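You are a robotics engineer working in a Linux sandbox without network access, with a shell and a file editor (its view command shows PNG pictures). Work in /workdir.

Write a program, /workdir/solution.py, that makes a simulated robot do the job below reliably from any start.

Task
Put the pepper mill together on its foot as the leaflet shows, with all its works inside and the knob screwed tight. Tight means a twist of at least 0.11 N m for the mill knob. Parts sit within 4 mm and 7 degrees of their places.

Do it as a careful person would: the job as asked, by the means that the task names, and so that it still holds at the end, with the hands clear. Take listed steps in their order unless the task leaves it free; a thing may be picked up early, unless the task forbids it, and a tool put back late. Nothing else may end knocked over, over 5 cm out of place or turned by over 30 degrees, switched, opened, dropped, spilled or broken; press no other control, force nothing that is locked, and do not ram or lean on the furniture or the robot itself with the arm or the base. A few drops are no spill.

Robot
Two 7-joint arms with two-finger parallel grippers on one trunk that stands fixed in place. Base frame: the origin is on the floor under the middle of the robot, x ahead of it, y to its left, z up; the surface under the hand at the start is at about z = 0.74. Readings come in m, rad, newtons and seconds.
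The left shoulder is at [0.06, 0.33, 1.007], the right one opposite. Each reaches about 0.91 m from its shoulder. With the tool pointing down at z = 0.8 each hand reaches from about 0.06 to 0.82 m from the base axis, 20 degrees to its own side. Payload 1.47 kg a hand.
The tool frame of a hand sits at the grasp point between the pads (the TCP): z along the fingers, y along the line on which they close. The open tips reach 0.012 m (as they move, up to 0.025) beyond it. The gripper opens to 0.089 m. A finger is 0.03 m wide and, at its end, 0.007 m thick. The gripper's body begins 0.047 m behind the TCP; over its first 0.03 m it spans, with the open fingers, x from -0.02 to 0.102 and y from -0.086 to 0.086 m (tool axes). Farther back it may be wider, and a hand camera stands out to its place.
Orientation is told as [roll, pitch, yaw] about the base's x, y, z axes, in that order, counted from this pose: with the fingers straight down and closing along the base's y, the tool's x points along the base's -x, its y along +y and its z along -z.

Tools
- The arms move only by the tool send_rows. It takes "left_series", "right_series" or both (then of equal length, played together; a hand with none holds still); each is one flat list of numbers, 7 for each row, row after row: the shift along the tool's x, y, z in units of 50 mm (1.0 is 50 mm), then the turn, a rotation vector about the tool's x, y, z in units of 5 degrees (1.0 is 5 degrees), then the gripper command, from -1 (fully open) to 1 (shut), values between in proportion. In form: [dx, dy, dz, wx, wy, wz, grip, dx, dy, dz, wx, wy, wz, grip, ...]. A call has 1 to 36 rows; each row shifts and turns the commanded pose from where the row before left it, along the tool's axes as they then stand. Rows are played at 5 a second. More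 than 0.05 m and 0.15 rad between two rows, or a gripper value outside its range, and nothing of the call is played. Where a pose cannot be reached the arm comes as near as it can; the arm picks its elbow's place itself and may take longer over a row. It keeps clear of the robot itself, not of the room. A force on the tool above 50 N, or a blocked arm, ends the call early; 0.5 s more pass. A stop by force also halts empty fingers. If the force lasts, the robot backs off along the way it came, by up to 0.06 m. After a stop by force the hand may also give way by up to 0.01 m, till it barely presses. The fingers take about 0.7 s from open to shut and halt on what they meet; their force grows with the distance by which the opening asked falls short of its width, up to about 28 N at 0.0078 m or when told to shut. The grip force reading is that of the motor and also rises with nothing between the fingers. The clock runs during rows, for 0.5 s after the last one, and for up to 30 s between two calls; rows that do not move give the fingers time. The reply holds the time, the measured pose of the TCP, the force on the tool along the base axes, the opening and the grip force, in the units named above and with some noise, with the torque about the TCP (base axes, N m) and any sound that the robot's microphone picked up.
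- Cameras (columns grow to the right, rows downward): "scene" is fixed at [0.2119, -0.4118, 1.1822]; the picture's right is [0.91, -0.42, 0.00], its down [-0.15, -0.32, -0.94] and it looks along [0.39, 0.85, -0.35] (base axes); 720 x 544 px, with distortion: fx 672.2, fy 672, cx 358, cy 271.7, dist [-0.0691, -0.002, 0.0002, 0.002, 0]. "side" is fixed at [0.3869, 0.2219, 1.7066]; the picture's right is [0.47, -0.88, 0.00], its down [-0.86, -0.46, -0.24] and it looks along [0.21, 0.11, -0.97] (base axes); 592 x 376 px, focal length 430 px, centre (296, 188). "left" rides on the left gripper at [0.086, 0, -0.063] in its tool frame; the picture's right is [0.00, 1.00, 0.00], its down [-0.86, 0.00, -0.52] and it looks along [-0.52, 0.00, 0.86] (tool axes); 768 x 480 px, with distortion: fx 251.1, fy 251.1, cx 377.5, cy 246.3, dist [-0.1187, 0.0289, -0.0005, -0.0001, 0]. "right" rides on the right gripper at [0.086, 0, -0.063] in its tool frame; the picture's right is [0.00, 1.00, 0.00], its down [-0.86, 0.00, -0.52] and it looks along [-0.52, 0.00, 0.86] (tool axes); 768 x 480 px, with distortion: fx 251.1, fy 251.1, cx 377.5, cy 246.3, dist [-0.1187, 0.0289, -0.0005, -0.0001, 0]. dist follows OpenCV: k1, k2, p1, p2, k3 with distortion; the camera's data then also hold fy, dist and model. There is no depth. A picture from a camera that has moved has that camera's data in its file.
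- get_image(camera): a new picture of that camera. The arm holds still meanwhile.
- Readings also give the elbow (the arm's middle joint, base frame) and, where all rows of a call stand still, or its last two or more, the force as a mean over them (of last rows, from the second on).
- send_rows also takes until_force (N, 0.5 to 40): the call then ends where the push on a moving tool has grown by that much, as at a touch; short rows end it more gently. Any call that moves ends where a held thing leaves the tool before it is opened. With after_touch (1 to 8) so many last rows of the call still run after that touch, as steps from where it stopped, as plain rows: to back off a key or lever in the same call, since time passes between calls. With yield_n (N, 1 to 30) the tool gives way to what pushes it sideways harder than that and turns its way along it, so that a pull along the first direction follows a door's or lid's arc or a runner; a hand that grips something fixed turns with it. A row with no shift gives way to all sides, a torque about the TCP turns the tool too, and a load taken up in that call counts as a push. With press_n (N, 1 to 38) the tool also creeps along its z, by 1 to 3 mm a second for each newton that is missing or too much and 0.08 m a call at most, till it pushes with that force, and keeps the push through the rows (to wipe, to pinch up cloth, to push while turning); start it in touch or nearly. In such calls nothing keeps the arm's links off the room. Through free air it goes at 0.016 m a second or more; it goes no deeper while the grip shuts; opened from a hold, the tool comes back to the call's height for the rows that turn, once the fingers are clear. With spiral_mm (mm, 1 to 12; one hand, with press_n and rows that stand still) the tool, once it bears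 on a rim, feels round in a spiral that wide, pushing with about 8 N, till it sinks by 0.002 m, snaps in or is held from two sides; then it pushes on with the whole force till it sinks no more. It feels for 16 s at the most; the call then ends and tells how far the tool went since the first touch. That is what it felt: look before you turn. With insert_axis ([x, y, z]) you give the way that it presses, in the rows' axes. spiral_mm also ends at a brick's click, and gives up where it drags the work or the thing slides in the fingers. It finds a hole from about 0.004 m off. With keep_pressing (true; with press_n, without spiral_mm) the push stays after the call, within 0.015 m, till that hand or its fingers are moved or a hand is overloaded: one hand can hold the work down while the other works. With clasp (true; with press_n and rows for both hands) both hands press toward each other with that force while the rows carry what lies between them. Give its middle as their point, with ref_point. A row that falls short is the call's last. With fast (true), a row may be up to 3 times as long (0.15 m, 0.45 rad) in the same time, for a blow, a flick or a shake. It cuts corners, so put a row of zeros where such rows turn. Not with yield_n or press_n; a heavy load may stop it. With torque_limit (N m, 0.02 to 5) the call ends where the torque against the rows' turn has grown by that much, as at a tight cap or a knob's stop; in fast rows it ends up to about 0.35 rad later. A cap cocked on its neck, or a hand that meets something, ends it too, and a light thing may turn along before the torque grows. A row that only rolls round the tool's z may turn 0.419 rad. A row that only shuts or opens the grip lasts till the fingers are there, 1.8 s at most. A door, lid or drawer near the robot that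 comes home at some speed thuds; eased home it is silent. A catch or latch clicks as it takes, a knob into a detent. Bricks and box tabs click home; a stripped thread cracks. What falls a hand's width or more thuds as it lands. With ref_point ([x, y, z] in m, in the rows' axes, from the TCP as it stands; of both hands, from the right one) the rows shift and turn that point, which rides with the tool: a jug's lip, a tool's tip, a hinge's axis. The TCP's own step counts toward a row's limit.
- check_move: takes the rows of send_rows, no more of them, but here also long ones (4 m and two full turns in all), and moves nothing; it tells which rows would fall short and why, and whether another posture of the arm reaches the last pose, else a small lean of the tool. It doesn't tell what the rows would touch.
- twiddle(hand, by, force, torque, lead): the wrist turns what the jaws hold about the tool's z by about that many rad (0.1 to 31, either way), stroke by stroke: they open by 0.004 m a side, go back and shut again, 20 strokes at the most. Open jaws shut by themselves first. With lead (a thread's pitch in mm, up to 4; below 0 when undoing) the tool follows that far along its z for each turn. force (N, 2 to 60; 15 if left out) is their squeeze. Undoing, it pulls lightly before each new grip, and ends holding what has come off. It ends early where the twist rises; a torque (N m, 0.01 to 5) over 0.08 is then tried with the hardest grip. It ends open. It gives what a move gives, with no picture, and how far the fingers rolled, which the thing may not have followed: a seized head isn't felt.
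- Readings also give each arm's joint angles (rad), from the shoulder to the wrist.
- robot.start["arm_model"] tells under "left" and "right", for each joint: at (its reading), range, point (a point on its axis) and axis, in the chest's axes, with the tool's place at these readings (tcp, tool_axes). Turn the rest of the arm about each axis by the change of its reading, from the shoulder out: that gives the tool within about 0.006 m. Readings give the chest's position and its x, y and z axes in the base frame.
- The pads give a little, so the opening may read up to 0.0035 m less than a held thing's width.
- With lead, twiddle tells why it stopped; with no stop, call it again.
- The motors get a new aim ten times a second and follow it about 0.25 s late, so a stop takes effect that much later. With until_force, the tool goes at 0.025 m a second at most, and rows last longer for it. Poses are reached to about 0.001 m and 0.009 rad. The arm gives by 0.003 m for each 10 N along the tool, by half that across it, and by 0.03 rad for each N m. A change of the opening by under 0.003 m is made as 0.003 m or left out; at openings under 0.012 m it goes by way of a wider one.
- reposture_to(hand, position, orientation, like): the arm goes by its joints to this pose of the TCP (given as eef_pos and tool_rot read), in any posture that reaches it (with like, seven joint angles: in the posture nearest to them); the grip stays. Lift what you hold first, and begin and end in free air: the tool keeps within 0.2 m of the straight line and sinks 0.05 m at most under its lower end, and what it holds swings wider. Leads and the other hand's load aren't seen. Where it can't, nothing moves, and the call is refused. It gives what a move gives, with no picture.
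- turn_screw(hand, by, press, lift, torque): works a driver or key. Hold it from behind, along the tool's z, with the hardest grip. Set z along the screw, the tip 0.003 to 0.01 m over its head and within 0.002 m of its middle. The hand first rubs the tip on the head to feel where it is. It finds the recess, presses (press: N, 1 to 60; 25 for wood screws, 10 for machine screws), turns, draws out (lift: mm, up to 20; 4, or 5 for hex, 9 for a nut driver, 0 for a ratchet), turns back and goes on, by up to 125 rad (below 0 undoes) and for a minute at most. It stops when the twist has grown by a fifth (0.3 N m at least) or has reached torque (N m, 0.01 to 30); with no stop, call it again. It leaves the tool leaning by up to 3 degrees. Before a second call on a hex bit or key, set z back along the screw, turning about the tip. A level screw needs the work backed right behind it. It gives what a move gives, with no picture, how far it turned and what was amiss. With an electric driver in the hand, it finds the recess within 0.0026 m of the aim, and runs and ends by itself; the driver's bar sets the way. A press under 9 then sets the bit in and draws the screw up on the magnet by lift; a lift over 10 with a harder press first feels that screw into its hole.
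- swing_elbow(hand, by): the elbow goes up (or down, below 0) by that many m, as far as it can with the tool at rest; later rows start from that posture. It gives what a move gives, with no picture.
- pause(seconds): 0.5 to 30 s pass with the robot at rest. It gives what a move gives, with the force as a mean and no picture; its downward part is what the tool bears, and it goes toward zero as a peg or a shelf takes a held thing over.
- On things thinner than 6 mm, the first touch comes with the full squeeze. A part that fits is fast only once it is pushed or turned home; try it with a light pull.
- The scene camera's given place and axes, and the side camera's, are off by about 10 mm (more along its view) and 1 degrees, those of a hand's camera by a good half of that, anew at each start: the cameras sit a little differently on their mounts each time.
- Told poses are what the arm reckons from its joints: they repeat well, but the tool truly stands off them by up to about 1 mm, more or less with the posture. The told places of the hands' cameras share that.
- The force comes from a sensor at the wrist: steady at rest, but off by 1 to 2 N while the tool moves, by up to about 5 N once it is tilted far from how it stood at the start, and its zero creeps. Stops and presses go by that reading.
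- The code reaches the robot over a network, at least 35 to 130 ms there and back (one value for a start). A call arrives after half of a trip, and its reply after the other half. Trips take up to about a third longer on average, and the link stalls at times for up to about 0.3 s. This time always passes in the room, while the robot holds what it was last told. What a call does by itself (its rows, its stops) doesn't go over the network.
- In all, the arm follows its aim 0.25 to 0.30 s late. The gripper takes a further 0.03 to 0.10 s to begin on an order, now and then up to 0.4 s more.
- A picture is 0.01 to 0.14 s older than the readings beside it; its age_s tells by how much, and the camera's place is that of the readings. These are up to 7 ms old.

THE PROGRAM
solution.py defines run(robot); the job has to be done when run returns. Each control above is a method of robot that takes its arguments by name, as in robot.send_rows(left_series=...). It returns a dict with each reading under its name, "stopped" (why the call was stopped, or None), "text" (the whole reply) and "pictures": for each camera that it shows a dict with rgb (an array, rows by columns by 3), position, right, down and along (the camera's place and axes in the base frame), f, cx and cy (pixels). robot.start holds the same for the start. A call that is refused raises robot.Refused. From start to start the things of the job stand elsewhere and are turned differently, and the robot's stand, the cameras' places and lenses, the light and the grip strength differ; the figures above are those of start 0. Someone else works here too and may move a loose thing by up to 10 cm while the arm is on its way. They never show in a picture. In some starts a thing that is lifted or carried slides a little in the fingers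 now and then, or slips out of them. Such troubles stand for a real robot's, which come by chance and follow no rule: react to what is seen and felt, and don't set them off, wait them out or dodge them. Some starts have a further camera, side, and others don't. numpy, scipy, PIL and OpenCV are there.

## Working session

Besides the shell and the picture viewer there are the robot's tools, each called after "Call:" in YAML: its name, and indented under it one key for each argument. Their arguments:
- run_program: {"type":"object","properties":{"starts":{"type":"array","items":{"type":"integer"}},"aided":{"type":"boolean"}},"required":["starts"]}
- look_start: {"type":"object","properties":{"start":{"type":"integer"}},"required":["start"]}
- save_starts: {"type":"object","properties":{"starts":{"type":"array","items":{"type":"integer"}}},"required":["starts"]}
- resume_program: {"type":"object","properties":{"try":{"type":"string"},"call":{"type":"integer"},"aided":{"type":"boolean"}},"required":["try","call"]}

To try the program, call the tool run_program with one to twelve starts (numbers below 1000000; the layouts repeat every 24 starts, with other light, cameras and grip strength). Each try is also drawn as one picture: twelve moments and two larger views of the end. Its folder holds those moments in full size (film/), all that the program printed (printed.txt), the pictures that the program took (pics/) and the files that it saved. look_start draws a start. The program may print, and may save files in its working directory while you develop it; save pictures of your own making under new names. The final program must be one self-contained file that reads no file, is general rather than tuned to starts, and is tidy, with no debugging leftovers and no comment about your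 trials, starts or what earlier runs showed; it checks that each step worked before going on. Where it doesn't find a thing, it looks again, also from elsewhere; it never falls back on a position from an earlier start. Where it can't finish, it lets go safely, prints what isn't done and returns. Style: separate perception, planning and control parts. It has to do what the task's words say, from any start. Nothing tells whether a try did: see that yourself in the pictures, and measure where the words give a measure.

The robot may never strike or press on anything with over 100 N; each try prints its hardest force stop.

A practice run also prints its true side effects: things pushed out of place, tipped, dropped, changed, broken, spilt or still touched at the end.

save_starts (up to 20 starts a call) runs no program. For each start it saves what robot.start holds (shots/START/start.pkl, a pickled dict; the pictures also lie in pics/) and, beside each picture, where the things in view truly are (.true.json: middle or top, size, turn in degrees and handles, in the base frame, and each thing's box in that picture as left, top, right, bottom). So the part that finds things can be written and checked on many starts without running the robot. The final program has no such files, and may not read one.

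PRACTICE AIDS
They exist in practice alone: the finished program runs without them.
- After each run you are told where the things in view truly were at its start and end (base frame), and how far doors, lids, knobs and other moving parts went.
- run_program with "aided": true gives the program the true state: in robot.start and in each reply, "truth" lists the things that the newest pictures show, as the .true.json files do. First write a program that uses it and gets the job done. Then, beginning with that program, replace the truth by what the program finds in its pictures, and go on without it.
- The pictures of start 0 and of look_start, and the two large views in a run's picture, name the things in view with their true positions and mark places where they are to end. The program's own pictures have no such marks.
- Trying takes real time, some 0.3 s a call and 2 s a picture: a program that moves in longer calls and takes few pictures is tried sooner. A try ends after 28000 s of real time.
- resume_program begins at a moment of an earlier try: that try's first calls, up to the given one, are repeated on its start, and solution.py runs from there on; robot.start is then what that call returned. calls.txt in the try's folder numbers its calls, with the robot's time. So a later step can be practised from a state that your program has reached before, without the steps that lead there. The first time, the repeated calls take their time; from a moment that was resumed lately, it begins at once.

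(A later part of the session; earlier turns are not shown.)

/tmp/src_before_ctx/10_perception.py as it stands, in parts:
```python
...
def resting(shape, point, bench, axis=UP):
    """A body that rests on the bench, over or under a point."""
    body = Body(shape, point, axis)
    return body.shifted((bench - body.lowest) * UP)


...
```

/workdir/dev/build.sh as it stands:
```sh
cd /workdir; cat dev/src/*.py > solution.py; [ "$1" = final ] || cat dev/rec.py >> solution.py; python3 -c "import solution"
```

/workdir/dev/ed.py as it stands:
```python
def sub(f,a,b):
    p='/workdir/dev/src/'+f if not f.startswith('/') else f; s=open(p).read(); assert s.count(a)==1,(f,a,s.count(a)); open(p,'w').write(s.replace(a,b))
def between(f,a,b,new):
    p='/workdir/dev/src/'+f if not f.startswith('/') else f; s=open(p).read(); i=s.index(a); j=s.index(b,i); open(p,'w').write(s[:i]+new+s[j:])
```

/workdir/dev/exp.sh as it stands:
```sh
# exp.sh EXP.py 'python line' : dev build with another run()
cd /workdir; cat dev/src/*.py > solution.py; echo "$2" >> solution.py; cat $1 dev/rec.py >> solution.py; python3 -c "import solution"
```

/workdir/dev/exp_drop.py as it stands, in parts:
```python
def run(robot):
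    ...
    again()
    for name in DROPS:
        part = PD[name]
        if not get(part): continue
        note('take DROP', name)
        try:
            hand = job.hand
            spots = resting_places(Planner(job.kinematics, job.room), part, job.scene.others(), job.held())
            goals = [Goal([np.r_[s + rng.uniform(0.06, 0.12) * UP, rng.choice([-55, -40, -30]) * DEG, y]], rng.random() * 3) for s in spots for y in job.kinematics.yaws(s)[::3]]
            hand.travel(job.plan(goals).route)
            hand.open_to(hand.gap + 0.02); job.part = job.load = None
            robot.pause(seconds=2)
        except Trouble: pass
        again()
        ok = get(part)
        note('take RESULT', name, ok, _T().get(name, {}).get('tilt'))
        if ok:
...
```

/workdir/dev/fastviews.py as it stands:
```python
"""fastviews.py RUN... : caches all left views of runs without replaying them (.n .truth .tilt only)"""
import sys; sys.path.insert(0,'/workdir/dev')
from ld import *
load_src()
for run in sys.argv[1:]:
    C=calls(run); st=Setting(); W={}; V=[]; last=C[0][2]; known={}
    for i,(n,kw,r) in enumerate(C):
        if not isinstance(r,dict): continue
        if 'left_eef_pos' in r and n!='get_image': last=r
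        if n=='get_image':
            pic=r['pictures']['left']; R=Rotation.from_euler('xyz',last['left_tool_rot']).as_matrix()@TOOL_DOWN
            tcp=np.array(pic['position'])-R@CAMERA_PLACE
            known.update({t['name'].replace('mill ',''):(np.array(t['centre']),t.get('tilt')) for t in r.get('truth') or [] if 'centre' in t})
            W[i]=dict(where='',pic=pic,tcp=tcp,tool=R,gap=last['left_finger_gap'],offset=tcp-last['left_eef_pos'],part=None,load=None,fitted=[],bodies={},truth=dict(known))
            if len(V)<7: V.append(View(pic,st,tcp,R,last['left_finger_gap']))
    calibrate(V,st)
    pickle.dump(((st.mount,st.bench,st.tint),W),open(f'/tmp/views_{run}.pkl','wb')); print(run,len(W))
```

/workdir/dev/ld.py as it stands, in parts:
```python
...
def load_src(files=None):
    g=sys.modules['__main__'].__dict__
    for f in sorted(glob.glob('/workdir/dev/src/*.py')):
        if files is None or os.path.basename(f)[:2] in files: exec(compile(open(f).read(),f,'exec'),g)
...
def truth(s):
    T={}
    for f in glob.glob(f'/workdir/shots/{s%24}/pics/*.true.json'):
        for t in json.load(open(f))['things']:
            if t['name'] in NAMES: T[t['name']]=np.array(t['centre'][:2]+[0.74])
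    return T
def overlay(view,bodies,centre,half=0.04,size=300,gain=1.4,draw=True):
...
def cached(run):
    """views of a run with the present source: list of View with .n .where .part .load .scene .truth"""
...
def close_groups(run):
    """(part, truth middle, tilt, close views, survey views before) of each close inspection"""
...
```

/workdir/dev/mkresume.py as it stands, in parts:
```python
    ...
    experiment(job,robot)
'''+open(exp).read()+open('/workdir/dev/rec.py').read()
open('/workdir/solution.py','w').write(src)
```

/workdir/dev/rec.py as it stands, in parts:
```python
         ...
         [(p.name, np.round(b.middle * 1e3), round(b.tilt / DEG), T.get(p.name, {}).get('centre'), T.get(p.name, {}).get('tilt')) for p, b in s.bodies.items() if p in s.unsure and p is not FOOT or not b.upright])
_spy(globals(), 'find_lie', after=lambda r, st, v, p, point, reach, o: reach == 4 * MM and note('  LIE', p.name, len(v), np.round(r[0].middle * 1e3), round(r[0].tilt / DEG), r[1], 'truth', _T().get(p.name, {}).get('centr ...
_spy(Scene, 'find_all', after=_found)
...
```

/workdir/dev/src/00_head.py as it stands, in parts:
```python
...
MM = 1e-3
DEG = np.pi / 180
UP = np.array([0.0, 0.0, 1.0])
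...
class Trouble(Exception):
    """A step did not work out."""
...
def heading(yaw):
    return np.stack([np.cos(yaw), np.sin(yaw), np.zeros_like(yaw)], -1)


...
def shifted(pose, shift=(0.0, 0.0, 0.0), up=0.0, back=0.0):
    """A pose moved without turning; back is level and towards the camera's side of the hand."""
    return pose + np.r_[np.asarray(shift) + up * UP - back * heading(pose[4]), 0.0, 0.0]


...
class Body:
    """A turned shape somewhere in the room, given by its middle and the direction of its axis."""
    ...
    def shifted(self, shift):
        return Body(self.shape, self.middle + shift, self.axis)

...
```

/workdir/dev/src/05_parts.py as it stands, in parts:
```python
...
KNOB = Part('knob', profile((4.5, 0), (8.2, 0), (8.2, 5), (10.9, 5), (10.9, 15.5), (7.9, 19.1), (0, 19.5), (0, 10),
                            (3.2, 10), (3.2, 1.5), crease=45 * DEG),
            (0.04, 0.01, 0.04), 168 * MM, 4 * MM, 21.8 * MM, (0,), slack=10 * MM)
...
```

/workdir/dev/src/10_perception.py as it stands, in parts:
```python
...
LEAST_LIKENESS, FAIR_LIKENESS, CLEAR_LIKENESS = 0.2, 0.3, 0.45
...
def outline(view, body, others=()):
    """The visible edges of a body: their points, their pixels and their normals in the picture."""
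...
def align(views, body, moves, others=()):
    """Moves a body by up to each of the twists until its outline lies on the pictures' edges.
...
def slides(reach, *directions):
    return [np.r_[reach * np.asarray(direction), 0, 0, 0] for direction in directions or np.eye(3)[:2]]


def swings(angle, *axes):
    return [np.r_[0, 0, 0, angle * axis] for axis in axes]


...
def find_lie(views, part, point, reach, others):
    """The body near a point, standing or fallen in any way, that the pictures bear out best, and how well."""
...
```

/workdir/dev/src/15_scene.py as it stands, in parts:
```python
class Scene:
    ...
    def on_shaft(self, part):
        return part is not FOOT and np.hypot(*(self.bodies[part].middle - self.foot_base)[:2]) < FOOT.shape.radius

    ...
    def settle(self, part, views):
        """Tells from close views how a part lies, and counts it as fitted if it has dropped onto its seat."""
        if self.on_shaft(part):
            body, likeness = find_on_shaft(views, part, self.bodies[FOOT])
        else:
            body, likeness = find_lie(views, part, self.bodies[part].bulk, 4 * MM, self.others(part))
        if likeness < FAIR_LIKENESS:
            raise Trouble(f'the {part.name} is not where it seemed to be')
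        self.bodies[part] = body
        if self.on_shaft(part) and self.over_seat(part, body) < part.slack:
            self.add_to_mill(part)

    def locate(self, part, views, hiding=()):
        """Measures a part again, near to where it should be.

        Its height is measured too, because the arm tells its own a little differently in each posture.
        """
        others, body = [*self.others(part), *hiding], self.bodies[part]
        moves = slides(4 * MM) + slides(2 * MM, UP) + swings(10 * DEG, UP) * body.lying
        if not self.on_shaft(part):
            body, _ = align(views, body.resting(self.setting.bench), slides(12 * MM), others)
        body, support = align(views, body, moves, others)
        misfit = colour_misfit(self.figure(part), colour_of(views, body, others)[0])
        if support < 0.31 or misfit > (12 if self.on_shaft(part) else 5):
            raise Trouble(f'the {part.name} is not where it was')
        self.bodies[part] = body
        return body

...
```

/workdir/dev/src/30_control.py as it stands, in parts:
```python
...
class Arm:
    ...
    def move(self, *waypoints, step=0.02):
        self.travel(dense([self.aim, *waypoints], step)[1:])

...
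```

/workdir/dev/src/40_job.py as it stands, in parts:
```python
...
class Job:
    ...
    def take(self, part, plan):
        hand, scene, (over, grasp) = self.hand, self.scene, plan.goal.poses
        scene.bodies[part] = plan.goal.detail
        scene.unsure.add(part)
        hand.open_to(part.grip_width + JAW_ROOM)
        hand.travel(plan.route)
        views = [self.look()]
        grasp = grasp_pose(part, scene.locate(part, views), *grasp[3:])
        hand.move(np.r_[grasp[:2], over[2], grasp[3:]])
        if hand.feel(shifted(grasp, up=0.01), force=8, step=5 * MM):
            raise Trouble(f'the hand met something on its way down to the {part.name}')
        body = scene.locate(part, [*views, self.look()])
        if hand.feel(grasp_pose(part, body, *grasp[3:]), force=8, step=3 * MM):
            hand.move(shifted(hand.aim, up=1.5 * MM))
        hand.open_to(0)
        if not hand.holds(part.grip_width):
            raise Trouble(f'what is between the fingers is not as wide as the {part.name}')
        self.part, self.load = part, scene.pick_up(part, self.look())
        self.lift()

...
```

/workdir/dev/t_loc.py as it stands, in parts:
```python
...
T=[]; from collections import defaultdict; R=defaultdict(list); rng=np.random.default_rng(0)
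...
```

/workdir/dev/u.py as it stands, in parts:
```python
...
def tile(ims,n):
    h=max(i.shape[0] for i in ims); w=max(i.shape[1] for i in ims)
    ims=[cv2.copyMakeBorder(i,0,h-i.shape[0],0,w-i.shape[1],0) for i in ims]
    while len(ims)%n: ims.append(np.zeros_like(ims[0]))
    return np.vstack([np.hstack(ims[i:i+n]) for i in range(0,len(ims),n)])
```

```bash
cd /workdir && sed -i 's/if support < 0.31 or/if support < 0.28 or/' dev/src/15_scene.py && sed -i 's/rng.choice(\[-55, -40, -30\])/rng.choice([-60, -50, -40]) /' dev/exp_drop.py && sh dev/exp.sh dev/exp_drop.py "SEED=1;DROPS=['head','spring','knob','knob']"
```

```text
(no output)
```

Call:
run_program:
  starts: [112,113]
  aided: true

```text
start 112: the program ran to its end; ended at 976 s after 429 calls; force stops 0; side effects: none; picture: runs/024_start112/film.png
truly, at the start (base frame, m): mill foot middle [0.604, 0.383, 0.827], turned -170.0 degrees; ring burr middle [0.51, 0.137, 0.749], turned 131.0 degrees; mill spring middle [0.643, 0.1, 0.748], turned 14.0 degrees; shaft guide middle [0.678, 0.272, 0.744], turned 66.0 degrees; maple band middle [0.577, 0.262, 0.746], turned 69.0 degrees; mill barrel middle [0.691, 0.179, 0.775], turned -140.0 degrees; mill collar middle [0.562, 0.564, 0.748], turned 144.0 degrees; drive disc middle [0.638, -0.025, 0.744], turned -103.0 degrees; mill head middle [0.705, 0.49, 0.759], turned -44.0 degrees; brass spacer middle [0.72, 0.078, 0.744], turned 122.0 degrees; mill knob middle [0.626, 0.529, 0.75], turned -166.0 degrees; cork collar middle [0.58, -0.118, 0.744], turned -90.0 degrees; clamp knob middle [0.555, -0.21, 0.749], turned -90.0 degrees; tea light holder middle [0.61, 0.667, 0.749], turned -90.0 degrees; clamp knob middle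 [0.555, -0.276, 0.749], turned -90.0 degrees; rim pad middle [0.73, -0.128, 0.744], turned -90.0 degrees
truly, at the end (base frame, m): mill foot middle [0.604, 0.383, 0.827], turned -170.0 degrees; ring burr middle [0.51, 0.137, 0.749], turned 131.0 degrees; mill spring middle [0.602, 0.083, 0.748], turned -65.0 degrees; shaft guide middle [0.678, 0.272, 0.744], turned 66.0 degrees; maple band middle [0.577, 0.262, 0.746], turned 69.0 degrees; mill barrel middle [0.691, 0.179, 0.775], turned -140.0 degrees; mill collar middle [0.562, 0.564, 0.748], turned 144.0 degrees; drive disc middle [0.638, -0.025, 0.744], turned -103.0 degrees; mill head middle [0.667, 0.455, 0.759], turned -80.0 degrees; brass spacer middle [0.72, 0.078, 0.744], turned 122.0 degrees; mill knob middle [0.518, 0.334, 0.75], turned -148.0 degrees; pepper mill leaflet middle [0.871, 0.321, 0.887], turned -91.0 degrees; tea light holder middle [0.61, 0.667, 0.749], turned -90.0 degrees; tea light holder middle [0.72, 0.667, 0.749], turned -90.0 degrees; small tenoned bowl middle [0.595, -0.731, 0.77], turned -90.0 degrees
truly, parts that move: gift box inner wall turns from 90 (shut) to 0 (open) degrees: 0 at the start, 0 to 0 on the way, 0 at the end; gift box wall top turns from 90 (shut) to 0 (open) degrees: -0 at the start, -0 to -0 on the way, -0 at the end; gift box left front ear turns from 90 (shut) to 0 (open) degrees: -0 at the start, -0 to -0 on the way, -0 at the end; gift box front wall turns from 90 (shut) to 0 (open) degrees: -0 at the start, -0 to -0 on the way, -0 at the end

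start 113: the program ran to its end; ended at 1311 s after 555 calls; force stops 0; side effects: none; picture: runs/024_start113/film.png
truly, at the start (base frame, m): mill foot middle [0.614, 0.149, 0.827], turned 174.0 degrees; ring burr middle [0.701, 0.261, 0.749], turned 81.0 degrees; mill spring middle [0.541, 0.254, 0.748], turned -37.0 degrees; shaft guide middle [0.582, 0.023, 0.744], turned -108.0 degrees; maple band middle [0.616, 0.232, 0.746], turned -80.0 degrees; mill barrel middle [0.727, 0.137, 0.775], turned -168.0 degrees; mill collar middle [0.638, 0.54, 0.748], turned 38.0 degrees; drive disc middle [0.81, 0.036, 0.744], turned -21.0 degrees; mill head middle [0.727, 0.353, 0.759], turned 49.0 degrees; brass spacer middle [0.604, 0.073, 0.744], turned -87.0 degrees; mill knob middle [0.605, 0.397, 0.75], turned -78.0 degrees; cork collar middle [0.58, -0.118, 0.744], turned -90.0 degrees; clamp knob middle [0.555, -0.21, 0.749], turned -90.0 degrees; tea light holder middle [0.61, 0.667, 0.749], turned -90.0 degrees; clamp knob middle [0.555, -0.276, 0.749], turned -90.0 degrees; rim pad middle [0.73, -0.128, 0.744], turned -90.0 degrees
truly, at the end (base frame, m): mill foot middle [0.614, 0.149, 0.827], turned 174.0 degrees; ring burr middle [0.701, 0.261, 0.749], turned 81.0 degrees; mill spring middle [0.516, 0.262, 0.748], turned -5.0 degrees; shaft guide middle [0.582, 0.023, 0.744], turned -108.0 degrees; maple band middle [0.616, 0.232, 0.746], turned -80.0 degrees; mill barrel middle [0.727, 0.137, 0.775], turned -168.0 degrees; mill collar middle [0.638, 0.54, 0.748], turned 38.0 degrees; drive disc middle [0.81, 0.036, 0.744], turned -21.0 degrees; mill head middle [0.541, 0.475, 0.759], turned 88.0 degrees; brass spacer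 middle [0.604, 0.073, 0.744], turned -87.0 degrees; mill knob middle [0.602, 0.368, 0.75], turned 34.0 degrees; pepper mill leaflet middle [0.883, 0.292, 0.887], turned -90.0 degrees; tea light holder middle [0.61, 0.667, 0.749], turned -90.0 degrees; tea light holder middle [0.72, 0.667, 0.749], turned -90.0 degrees; small tenoned bowl middle [0.595, -0.731, 0.77], turned -90.0 degrees; gift box inner wall middle [0.665, 0.76, 0.741], turned to 0.0 degrees (shut 90.0, open 0.0)
truly, parts that move: gift box inner wall turns from 90 (shut) to 0 (open) degrees: 0 at the start, 0 to 0 on the way, 0 at the end; gift box wall top turns from 90 (shut) to 0 (open) degrees: -0 at the start, -0 to -0 on the way, -0 at the end; gift box left front ear turns from 90 (shut) to 0 (open) degrees: -0 at the start, -0 to -0 on the way, -0 at the end; gift box front wall turns from 90 (shut) to 0 (open) degrees: -0 at the start, -0 to -0 on the way, -0 at the end
```

```bash
cd /workdir && cat > dev/sum.sh <<'EOF'
#!/bin/sh
# sum.sh RUN... : short story of a try
for r in "$@"; do echo "== $r"
grep -v "plan\|locate\|load \[\|felt\|standing\|held truth" /workdir/runs/$r/out.txt | sed 's/sunk to seat/S/; s/ at \[.*//; s/pressed.*/P/; s/onshaft [a-z ]*/O /; s/the twist at the wrist rose to the torque asked for//; s/array//g; s/  */ /g; s/(.[a-z ]*., ([^)]*), 0, \[[^]]*\], 0),* *//g; s/, None, None//g; s/truth None None//; s/missing \[\] //' | cut -c1-260 | awk '{if ($2=="take"||$2=="TROUBLE"||$2=="survey") printf "\n%s", $1; $1=""; printf "%s", $0}'; echo; done
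EOF
sh dev/sum.sh 024_start112 024_start113
```

```text
== 024_start112

[16] survey 7 True fitted 0 []
[16] take head
[26] take DROP head
[47] survey 7 True fitted 0 [] LIE head 4 [564. 430. 758.] 0 0.69 truth [0.564, 0.432, 0.759] 0
[55] take head
[65] take RESULT head True 0 set_down head
[70] take spring
[80] take DROP spring
[101] survey 7 True fitted 0 [('spring', ([502., -53., 746.]), 94, [0.504, -0.053, 0.747], 90), ] LIE spring 4 [503. -54. 745.] 87 0.4 truth [0.504, -0.053, 0.747] 90
[109] take spring set_down spring
[139] survey 7 True fitted 0 [('spring', ([537., 24., 747.]), 0, [0.538, 0.025, 0.748], 180), ('knob', ([628., 524., 751.]), 26, [0.626, 0.529, 0.75], 0)] LIE spring 4 [537. 23. 747.] 0 0.46 truth [0.538, 0.025, 0.748] 180
[147] take spring
[157] take RESULT spring True 180 set_down spring LIE knob 4 [626. 527. 748.] 0 0.43 truth [0.626, 0.529, 0.75] 0
[171] take knob
[181] take DROP knob
[203] survey 7 True fitted 0 [('spring', ([601., 80., 747.]), 0, [0.602, 0.083, 0.748], 180), ('knob', ([509., 419., 751.]), 26, [0.51, 0.421, 0.752], 59)] LIE knob 4 [510. 419. 750.] 61 0.48 truth [0.51, 0.421, 0.752] 59
[212] take knob set_down knob
[241] survey 7 True fitted 0 [('spring', ([600., 80., 747.]), 0, [0.602, 0.083, 0.748], 180)] LIE knob 4 [517. 332. 748.] 0 0.38 truth [0.517, 0.334, 0.75] 0
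[250] take knob
[260] take RESULT knob True 1 set_down knob LIE knob 4 [517. 452. 748.] 0 0.44 truth [0.518, 0.454, 0.75] 0
[275] take knob
[285] take DROP knob
[306] survey 7 False fitted 0 missing ['knob'] [('spring', ([600., 79., 747.]), 0, [0.602, 0.083, 0.748], 180)]
[320] survey 14 True fitted 0 [('spring', ([602., 81., 747.]), 0, [0.602, 0.083, 0.748], 180), ('knob', ([529., 635., 750.]), 69, [0.53, 0.636, 0.752], 132)] LIE knob 4 [530. 634. 751.] 47 0.42 truth [0.53, 0.636, 0.752] 132
[329] take knob
[335] TROUBLE the knob is not where it was
[353] survey 7 False fitted 0 missing ['knob'] [('spring', ([601., 80., 747.]), 0, [0.602, 0.083, 0.748], 180)]
[367] survey 14 True fitted 0 [('spring', ([601., 81., 747.]), 0, [0.602, 0.083, 0.748], 180), ('knob', ([530., 634., 751.]), 43, [0.53, 0.636, 0.752], 132)] LIE knob 4 [530. 634. 751.] 131 0.43 truth [0.53, 0.636, 0.752] 132
[376] take knob set_down knob
[405] survey 7 True fitted 0 [('spring', ([602., 80., 747.]), 0, [0.602, 0.083, 0.748], 180)] LIE knob 4 [518. 421. 748.] 0 0.44 truth [0.517, 0.423, 0.75] 0
[414] take knob
[424] take RESULT knob True 0 set_down knob cpu 131.83 calls 429
== 024_start113

[16] survey 7 True fitted 0 []
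[16] take head
[26] take DROP head
[47] survey 7 True fitted 0 [] LIE head 4 [524. 337. 760.] 0 0.79 truth [0.523, 0.336, 0.759] 0
[55] take head
[65] take RESULT head True 0 set_down head
[70] take spring
[80] take DROP spring
[101] survey 7 True fitted 0 [('spring', ([511., 355., 751.]), 62, [0.508, 0.35, 0.747], 90)] LIE spring 4 [509. 351. 748.] 89 0.41 truth [0.508, 0.35, 0.747] 90
[109] take spring set_down spring
[139] survey 7 True fitted 0 [('knob', ([609., 402., 753.]), 23, [0.605, 0.397, 0.75], 0)] LIE spring 4 [514. 267. 751.] 36 0.36 truth [0.515, 0.263, 0.748] 0
[147] take spring set_down spring
[176] survey 7 False fitted 0 [('knob', ([610., 401., 754.]), 29, [0.605, 0.397, 0.75], 0)]
[190] survey 14 True fitted 0 [] LIE spring 4 [531. 345. 749.] 0 0.38 truth [0.531, 0.344, 0.748] 0
[199] take spring
[209] take RESULT spring True 0 set_down spring LIE knob 4 [606. 398. 751.] 0 0.31 truth [0.605, 0.397, 0.75] 0
[223] take knob
[233] take DROP knob
[254] survey 7 True fitted 0 [('knob', ([684., 423., 754.]), 33, [0.68, 0.427, 0.751], 90)] LIE knob 4 [682. 428. 752.] 87 0.44 truth [0.68, 0.427, 0.751] 90
[262] take knob set_down knob
[273] TROUBLE what the left hand held has slipped out of it
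[293] survey 7 True fitted 0 [('knob', ([673., 398., 751.]), 0, [0.67, 0.395, 0.751], 90)] LIE knob 4 [671. 396. 752.] 86 0.38 truth [0.67, 0.395, 0.751] 90
[301] take knob
[304] TROUBLE the knob is not where it was
[322] survey 7 True fitted 0 [('knob', ([673., 399., 751.]), 0, [0.67, 0.395, 0.751], 90)] LIE knob 4 [671. 396. 752.] 86 0.43 truth [0.67, 0.395, 0.751] 90
[330] take knob
[333] TROUBLE the knob is not where it was
[351] survey 7 True fitted 0 [('knob', ([674., 399., 751.]), 0, [0.67, 0.395, 0.751], 90)] LIE knob 4 [671. 396. 752.] 86 0.4 truth [0.67, 0.395, 0.751] 90
[359] take knob
[362] TROUBLE the knob is not where it was
[380] survey 7 True fitted 0 [('knob', ([673., 400., 753.]), 23, [0.67, 0.395, 0.751], 90)] LIE knob 4 [673. 399. 753.] 155 0.32 truth [0.67, 0.395, 0.751] 90
[388] take knob set_down knob
[417] survey 7 True fitted 0 [('knob', ([562., 334., 754.]), 35, [0.56, 0.333, 0.752], 132)] LIE knob 4 [561. 334. 753.] 129 0.44 truth [0.56, 0.333, 0.752] 132
[425] take knob set_down knob
[436] TROUBLE what the left hand held has slipped out of it
[456] survey 7 True fitted 0 []
[456] take RESULT knob None 0 LIE knob 4 [562. 327. 751.] 0 0.38 truth [0.561, 0.326, 0.75] 0
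[464] take knob
[474] take DROP knob
[495] survey 7 True fitted 0 [('knob', ([658., 350., 751.]), 0, [0.654, 0.344, 0.751], 90)] LIE knob 4 [656. 345. 752.] 88 0.43 truth [0.654, 0.344, 0.751] 90
[503] take knob set_down knob
[532] survey 7 True fitted 0 [] LIE knob 4 [660. 425. 751.] 0 0.41 truth [0.659, 0.424, 0.75] 0
[540] take knob
[550] take RESULT knob True 0 set_down knob cpu 270.52 calls 555
```

```bash
cd /workdir && python3 dev/fastviews.py 024_start112 024_start113 && cat > dev/t_k6.py <<'EOF'
import sys; sys.path.insert(0,'/workdir/dev')
from ld import *
load_src()
V=cached('024_start113'); T=[]
for a,b in ((214,223),(293,304),(380,392),(408,425)):
    W=[v for v in V if a<v.n<=b and np.hypot(*(v.truth[KNOB]-v.tcp)[:2])<0.03 and v.gap>0.025]
    body,s=find_lie(W[:4],KNOB,W[0].truth[KNOB],4*MM,[]); print(body.tilt/DEG,s,[v.n for v in W],[round(align([v],body,slides(MM))[1],2) for v in W])
    R=[overlay(v,[body],W[0].truth[KNOB],0.022,240,1.2,draw=k%2==0 or k>=4) for k,v in enumerate(W[:6])]; T+=R+[R[0]*0]*(6-len(R))
cv2.imwrite('/tmp/a.png',tile(T,6))
EOF
python3 dev/t_k6.py
```

```text
024_start112 152
024_start113 203
0.0 0.31336606292820884 [217, 219, 221, 223] [0.35, 0.46, 0.35, 0.27]
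92.57957968398796 0.34374373170693445 [304] [0.34]
86.10755893790231 0.41905816180804034 [382, 384, 386, 388, 391] [0.41, 0.39, 0.55, 0.4, 0.45]
128.7991311026058 0.4408122261047273 [419, 421, 423, 425] [0.51, 0.57, 0.36, 0.48]
```

View /tmp/a.png

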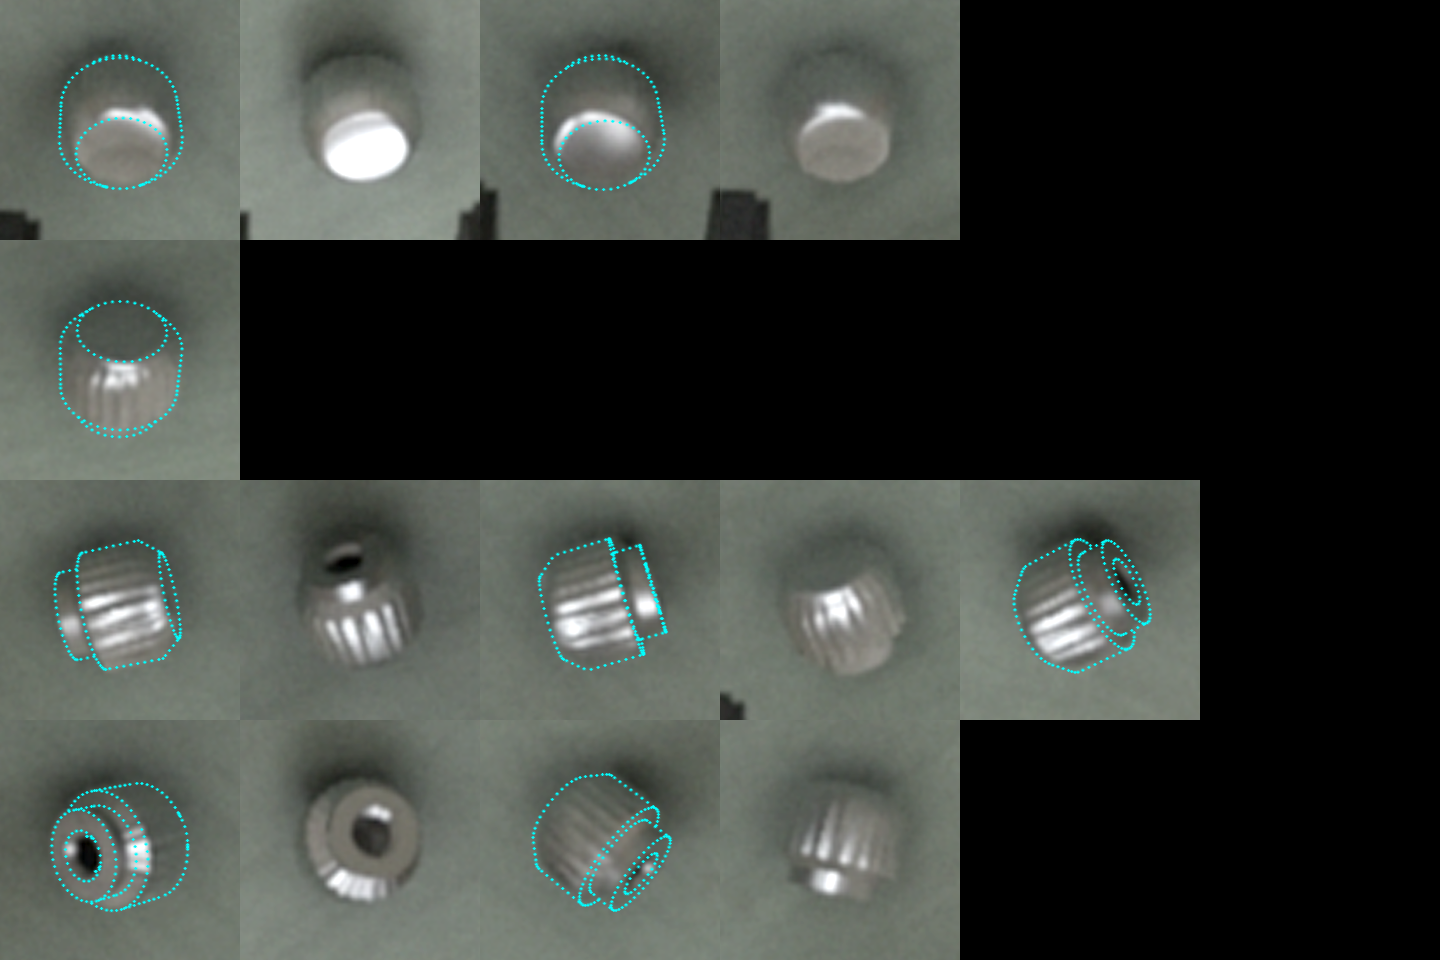

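```bash
cd /workdir && cat > /tmp/e5.py <<'EOF'
import sys,re; sys.path.insert(0,'/workdir/dev')
from ed import *
f='10_perception.py'
between(f,'def find_lie','def find_fallen','''def find_lie(views, part, point, reach, others):
    """The body near a point, standing or fallen in any way, that the pictures bear out best, and how well.

    A slight tilt needs something to lean on, so it has to show more clearly.
    """
    shape, bench = part.ribbed or part.shape, views[0].setting.bench
    axes = [np.sin(tilt) * way + np.cos(tilt) * UP for tilt in np.arange(30, 91 if part.reversible else 151, 30) * DEG
            for way in heading(np.linspace(0, 2 * np.pi, int(18 * np.sin(tilt)), endpoint=False))]
    guesses = [Body(shape, point, axis) for axis in (UP, -UP, *axes)]
    rough = [align(views, body.shifted(point - body.bulk).resting(bench), slides(reach), others) for body in guesses]
    found = [align(views, body, slides(1.5 * MM, *np.eye(3)), others) for body, _ in rough[:1 if part.reversible else 2]]
    for body, support in sorted(rough[2:], key=lambda pair: -pair[1])[:8]:
        for angle in (14 * DEG, 6 * DEG):
            body, support = align(views, body, slides(1.5 * MM) + swings(angle, *body.axes.T[:2]), others)
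            body = body.resting(bench)
        if np.sin(body.tilt) > np.sin(15 * DEG):
            found.append((body, support - 0.06 * (np.sin(body.tilt) < np.sin(42 * DEG))))
    body, support = max(found, key=lambda pair: pair[1])
    return Body(part.shape, body.middle, body.axis), support


''')
EOF
python3 /tmp/e5.py; cat > dev/t_lie2.py <<'EOF'
import sys; sys.path.insert(0,'/workdir/dev')
from ld import *
load_src()
rng=np.random.default_rng(0); reach=float(sys.argv[1])*MM; bad=n=0; S=[]; t0=time.time()
for run in sys.argv[2:]:
    for p,t,tilt,W in close_groups(run):
        if p.name not in ('knob','spring'): continue
        b,s=find_lie(W[:4],p,t+heading(rng.uniform(0,6.3))*4.5*MM,reach,[]); n+=1
        e=abs(b.tilt/DEG-tilt); e=min(e,abs(180-b.tilt/DEG-tilt)) if p.reversible else e; d=np.hypot(*(b.middle-t)[:2])*1e3; S.append(s)
        if e>12 or d>3: bad+=1; print(run,W[0].n,len(W),p.name,tilt,round(b.tilt/DEG),round(s,2),round(d,1))
print(bad,'of',n,np.sort(S)[:5],time.time()-t0)
EOF
R="022_start108 022_start109 023_start110 023_start111 024_start112 024_start113"; python3 dev/t_lie2.py 4 $R > /tmp/o4 & python3 dev/t_lie2.py 7 $R; wait; cat /tmp/o4
```

```text
023_start111 231 5 knob 90 63 0.36 1.2
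023_start111 307 5 knob 180 0 0.58 1.3
023_start111 346 5 knob 180 0 0.57 1.2
024_start112 323 4 knob 132 47 0.42 1.4
4 of 48 [0.36 0.37 0.37 0.38 0.38] 150.38054490089417
023_start111 307 5 knob 180 0 0.58 1.3
023_start111 346 5 knob 180 0 0.57 1.2
024_start113 295 4 knob 90 84 0.33 3.1
024_start113 353 4 knob 90 180 0.31 0.4
4 of 48 [0.31 0.33 0.36 0.37 0.37] 141.2576014995575
```

```bash
cd /workdir && cat > dev/t_lie3.py <<'EOF'
import sys; sys.path.insert(0,'/workdir/dev')
from ld import *
load_src()
def hyps(views, part, point, reach, others):
    shape, bench = part.ribbed or part.shape, views[0].setting.bench
    axes = [np.sin(tilt) * way + np.cos(tilt) * UP for tilt in np.arange(30, 91 if part.reversible else 151, 30) * DEG
            for way in heading(np.linspace(0, 2 * np.pi, int(18 * np.sin(tilt)), endpoint=False))]
    guesses = [Body(shape, point, axis) for axis in (UP, -UP, *axes)]
    rough = [align(views, body.shifted(point - body.bulk).resting(bench), slides(reach), others) for body in guesses]
    N=lambda b:sum(len(outline(v,b,others)[0]) for v in views)
    found = [align(views, body, slides(1.5 * MM, *np.eye(3)), others) for body, _ in rough[:1 if part.reversible else 2]]
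    for body, support in sorted(rough[2:], key=lambda pair: -(pair[1]-0.2)*N(pair[0]))[:8]:
        for angle in (14 * DEG, 6 * DEG):
            body, support = align(views, body, slides(1.5 * MM) + swings(angle, *body.axes.T[:2]), others)
            body = body.resting(bench)
        if np.sin(body.tilt) > np.sin(15 * DEG): found.append((body, support))
    return [(b.tilt/DEG,s,N(b),np.hypot(*(b.middle-point)[:2])) for b,s in found]
rng=np.random.default_rng(0); out=[]
for run in sys.argv[2:]:
    for p,t,tilt,W in close_groups(run):
        out.append((run,W[0].n,p.name,p.reversible,tilt,hyps(W[:4],p,t+heading(rng.uniform(0,6.3))*4*MM,6*MM,[])))
pickle.dump(out,open(sys.argv[1],'wb'))
EOF
python3 dev/t_lie3.py /tmp/h1.pkl 022_start108 022_start109 023_start110 024_start112 & python3 dev/t_lie3.py /tmp/h2.pkl 023_start111 024_start113; wait; python3 - <<'EOF'
import pickle,numpy as np
D=pickle.load(open('/tmp/h1.pkl','rb'))+pickle.load(open('/tmp/h2.pkl','rb'))
for c in (None,0.1,0.2,0.25,0.3,0.33):
  for pen in (0,0.04):
    bad=[];M=[]
    for run,n,name,rev,tilt,H in D:
        def sc(h):
            s=h[1]-pen*(5<h[0]<42 or 138<h[0]<175); return s if c is None else (s-c)*h[2]/np.mean([g[2] for g in H])
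        ok=lambda h:min(abs(h[0]-tilt),abs(180-h[0]-tilt) if rev else 999)<14
        m=max([sc(h) for h in H if ok(h)],default=-1)-max([sc(h) for h in H if not ok(h)],default=0); M.append(m)
        if m<0.01: bad.append((run[-3:],n,name,tilt,round(max(H,key=sc)[0]),round(m,2)))
    print(c,pen,len(D),np.sort(M)[:8].round(2),bad[:6])
EOF
```

```text
None 0 71 [-1.35 -1.33 -0.03 -0.02 -0.02  0.03  0.03  0.04] [('109', 223, 'knob', 90, 33, np.float64(-1.33)), ('110', 226, 'knob', 90, 155, np.float64(-1.35)), ('111', 231, 'knob', 90, 25, np.float64(-0.02)), ('111', 307, 'knob', 180, 0, np.float64(-0.03)), ('111', 346, 'knob', 180, 0, np.float64(-0.02))]
None 0.04 71 [-1.34 -1.33 -0.03 -0.02  0.02  0.03  0.03  0.04] [('109', 223, 'knob', 90, 180, np.float64(-1.33)), ('110', 226, 'knob', 90, 0, np.float64(-1.34)), ('111', 307, 'knob', 180, 0, np.float64(-0.03)), ('111', 346, 'knob', 180, 0, np.float64(-0.02))]
0.1 0 71 [-1.26 -1.25 -0.05 -0.03 -0.03 -0.02 -0.02 -0.02] [('108', 49, 'knob', 0, 180, np.float64(-0.0)), ('108', 127, 'knob', 0, 180, np.float64(-0.0)), ('108', 244, 'knob', 0, 180, np.float64(-0.0)), ('108', 388, 'knob', 0, 180, np.float64(-0.01)), ('109', 127, 'knob', 90, 163, np.float64(-0.0)), ('109', 223, 'knob', 90, 157, np.float64(-1.25))]
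0.1 0.04 71 [-1.25 -1.23 -0.04 -0.03 -0.03 -0.02 -0.02 -0.02] [('108', 49, 'knob', 0, 180, np.float64(-0.0)), ('108', 127, 'knob', 0, 180, np.float64(-0.0)), ('108', 244, 'knob', 0, 180, np.float64(-0.0)), ('108', 388, 'knob', 0, 180, np.float64(-0.01)), ('109', 223, 'knob', 90, 180, np.float64(-1.25)), ('110', 226, 'knob', 90, 180, np.float64(-1.23))]
0.2 0 71 [-1.16 -1.14 -0.03 -0.01  0.    0.    0.    0.02] [('109', 223, 'knob', 90, 180, np.float64(-1.14)), ('110', 226, 'knob', 90, 155, np.float64(-1.16)), ('111', 231, 'knob', 90, 161, np.float64(-0.03)), ('113', 295, 'knob', 90, 180, np.float64(-0.01)), ('113', 324, 'knob', 90, 86, np.float64(0.0)), ('113', 353, 'knob', 90, 86, np.float64(0.0))]
0.2 0.04 71 [-1.14 -1.13 -0.01 -0.01  0.    0.    0.    0.02] [('109', 223, 'knob', 90, 180, np.float64(-1.14)), ('110', 226, 'knob', 90, 180, np.float64(-1.13)), ('111', 231, 'knob', 90, 180, np.float64(-0.01)), ('113', 295, 'knob', 90, 180, np.float64(-0.01)), ('113', 324, 'knob', 90, 86, np.float64(0.0)), ('113', 353, 'knob', 90, 86, np.float64(0.0))]
0.25 0 71 [-1.11 -1.08 -0.02  0.01  0.01  0.01  0.01  0.03] [('109', 223, 'knob', 90, 180, np.float64(-1.08)), ('110', 226, 'knob', 90, 155, np.float64(-1.11)), ('111', 231, 'knob', 90, 161, np.float64(-0.02)), ('113', 295, 'knob', 90, 86, np.float64(0.01))]
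0.25 0.04 71 [-1.08 -1.08 -0.    0.01  0.01  0.01  0.01  0.03] [('109', 223, 'knob', 90, 180, np.float64(-1.08)), ('110', 226, 'knob', 90, 180, np.float64(-1.08)), ('111', 231, 'knob', 90, 180, np.float64(-0.0)), ('113', 295, 'knob', 90, 86, np.float64(0.01))]
0.3 0 71 [-1.05 -1.03 -0.    0.02  0.02  0.02  0.02  0.03] [('109', 223, 'knob', 90, 180, np.float64(-1.03)), ('110', 226, 'knob', 90, 155, np.float64(-1.05)), ('111', 231, 'knob', 90, 161, np.float64(-0.0))]
0.3 0.04 71 [-1.03 -1.03  0.01  0.02  0.02  0.02  0.02  0.03] [('109', 223, 'knob', 90, 180, np.float64(-1.03)), ('110', 226, 'knob', 90, 0, np.float64(-1.03))]
0.33 0 71 [-1.02 -1.   -0.01  0.03  0.03  0.03  0.03  0.03] [('109', 223, 'knob', 90, 33, np.float64(-1.0)), ('110', 226, 'knob', 90, 155, np.float64(-1.02)), ('111', 231, 'knob', 90, 25, np.float64(-0.01))]
0.33 0.04 71 [-1.01 -1.    0.02  0.03  0.03  0.03  0.03  0.03] [('109', 223, 'knob', 90, 180, np.float64(-1.0)), ('110', 226, 'knob', 90, 0, np.float64(-1.01))]
```

```bash
cd /workdir && cat > /tmp/e6.py <<'EOF'
import sys,re; sys.path.insert(0,'/workdir/dev')
from ed import *
f='10_perception.py'
between(f,'def find_lie','def find_fallen','''def find_lie(views, part, point, reach, others):
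    """The body near a point, standing or fallen in any way, that explains most edges, and how well it is borne out."""
    shape, bench = part.ribbed or part.shape, views[0].setting.bench

    def fitted(axis):
        body = Body(shape, point, axis)
        return align(views, body.shifted(point - body.bulk).resting(bench), slides(reach), others)

    def evidence(pair):
        """A slight tilt needs something to lean on, so it has to show more clearly."""
        body, support = pair
        doubt = FAIR_LIKENESS + 0.04 * (0.01 < np.sin(body.tilt) < np.sin(42 * DEG))
        return (support - doubt) * sum(len(outline(view, body, others)[0]) for view in views)

    found = [align(views, fitted(axis)[0], slides(1.5 * MM, *np.eye(3)), others) for axis in (UP, -UP)[:2 - part.reversible]]
    for tilt, count in ((30, 1), (60, 2), (90, 4), (120, 2), (150, 1))[:5 - 2 * part.reversible]:
        ways = heading(np.linspace(0, 2 * np.pi, 4 * count + 6, endpoint=False))
        rough = map(fitted, np.sin(tilt * DEG) * ways + np.cos(tilt * DEG) * UP)
        for body, support in sorted(rough, key=evidence)[-count:]:
            for angle in (14 * DEG, 6 * DEG):
                body, support = align(views, body, slides(1.5 * MM) + swings(angle, *body.axes.T[:2]), others)
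                body = body.resting(bench)
            found += [(body, support)] * body.lying
    body, support = max(found, key=evidence)
    return Body(part.shape, body.middle, body.axis), support


''')
sub('15_scene.py',"self.bodies[part].bulk, 4 * MM","self.bodies[part].bulk, 6 * MM")
sub('15_scene.py',"        if likeness < FAIR_LIKENESS:\n            raise Trouble(f'the {part.name} is not where it seemed","        if likeness < 0.25:\n            raise Trouble(f'the {part.name} is not where it seemed")
sub('15_scene.py','''        if not self.on_shaft(part):
            body, _ = align(views, body.resting(self.setting.bench), slides(12 * MM), others)
        body, support = align(views, body, moves, others)
''','''        guesses = [body]
        if not self.on_shaft(part):
            guesses.append(align(views, body.resting(self.setting.bench), slides(12 * MM), others)[0])
        body, support = max((align(views, guess, moves, others) for guess in guesses), key=lambda pair: pair[1])
''')
sub('40_job.py','''        scene.unsure.add(part)
''','')
sub('40_job.py','''        hand.move(np.r_[grasp[:2], over[2], grasp[3:]])
''','''        scene.unsure.add(part)
        hand.move(np.r_[grasp[:2], over[2], grasp[3:]])
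''')
sub('/workdir/dev/rec.py','reach == 4 * MM','reach == 6 * MM')
EOF
python3 /tmp/e6.py; sed -i "s/        if p.name not in ('knob','spring'): continue//" dev/t_lie2.py; python3 dev/t_lie2.py 6 022_start108 022_start109 023_start110 024_start112 > /tmp/o4 & python3 dev/t_lie2.py 6 023_start111 024_start113; wait; cat /tmp/o4; python3 dev/t_loc.py
```

```text
0 of 24 [0.36 0.38 0.39 0.4  0.4 ] 141.27259588241577
0 of 47 [0.37 0.37 0.38 0.39 0.39] 245.9525375366211
020_start101 166 collar [ 0.89 -3.5  -0.56] True
foot 40 0.9 [1.8  1.81 1.81] 1.7 1.0
ring burr 56 1.1 [2.07 2.12 2.12] 1.9 1.0
spring 46 1.0 [2.6  2.88 2.88] 1.8 1.0
shaft guide 52 0.9 [2.32 2.34 2.92] 1.5 1.0
maple band 52 1.8 [3.3  3.34 3.35] 1.6 1.0
barrel 44 0.9 [1.78 1.84 1.84] 1.7 1.0
collar 45 1.7 [2.93 2.96 3.61] 2.8 1.0
drive disc 44 1.6 [2.18 2.18 2.2 ] 2.1 1.0
head 48 0.9 [2.18 2.22 2.28] 1.6 1.0
brass spacer 40 1.2 [2.23 2.23 2.39] 2.0 1.0
knob 66 1.0 [2.33 2.33 2.37] 2.2 1.0
```

```bash
cd /workdir && sh dev/build.sh
```

```text
(no output)
```

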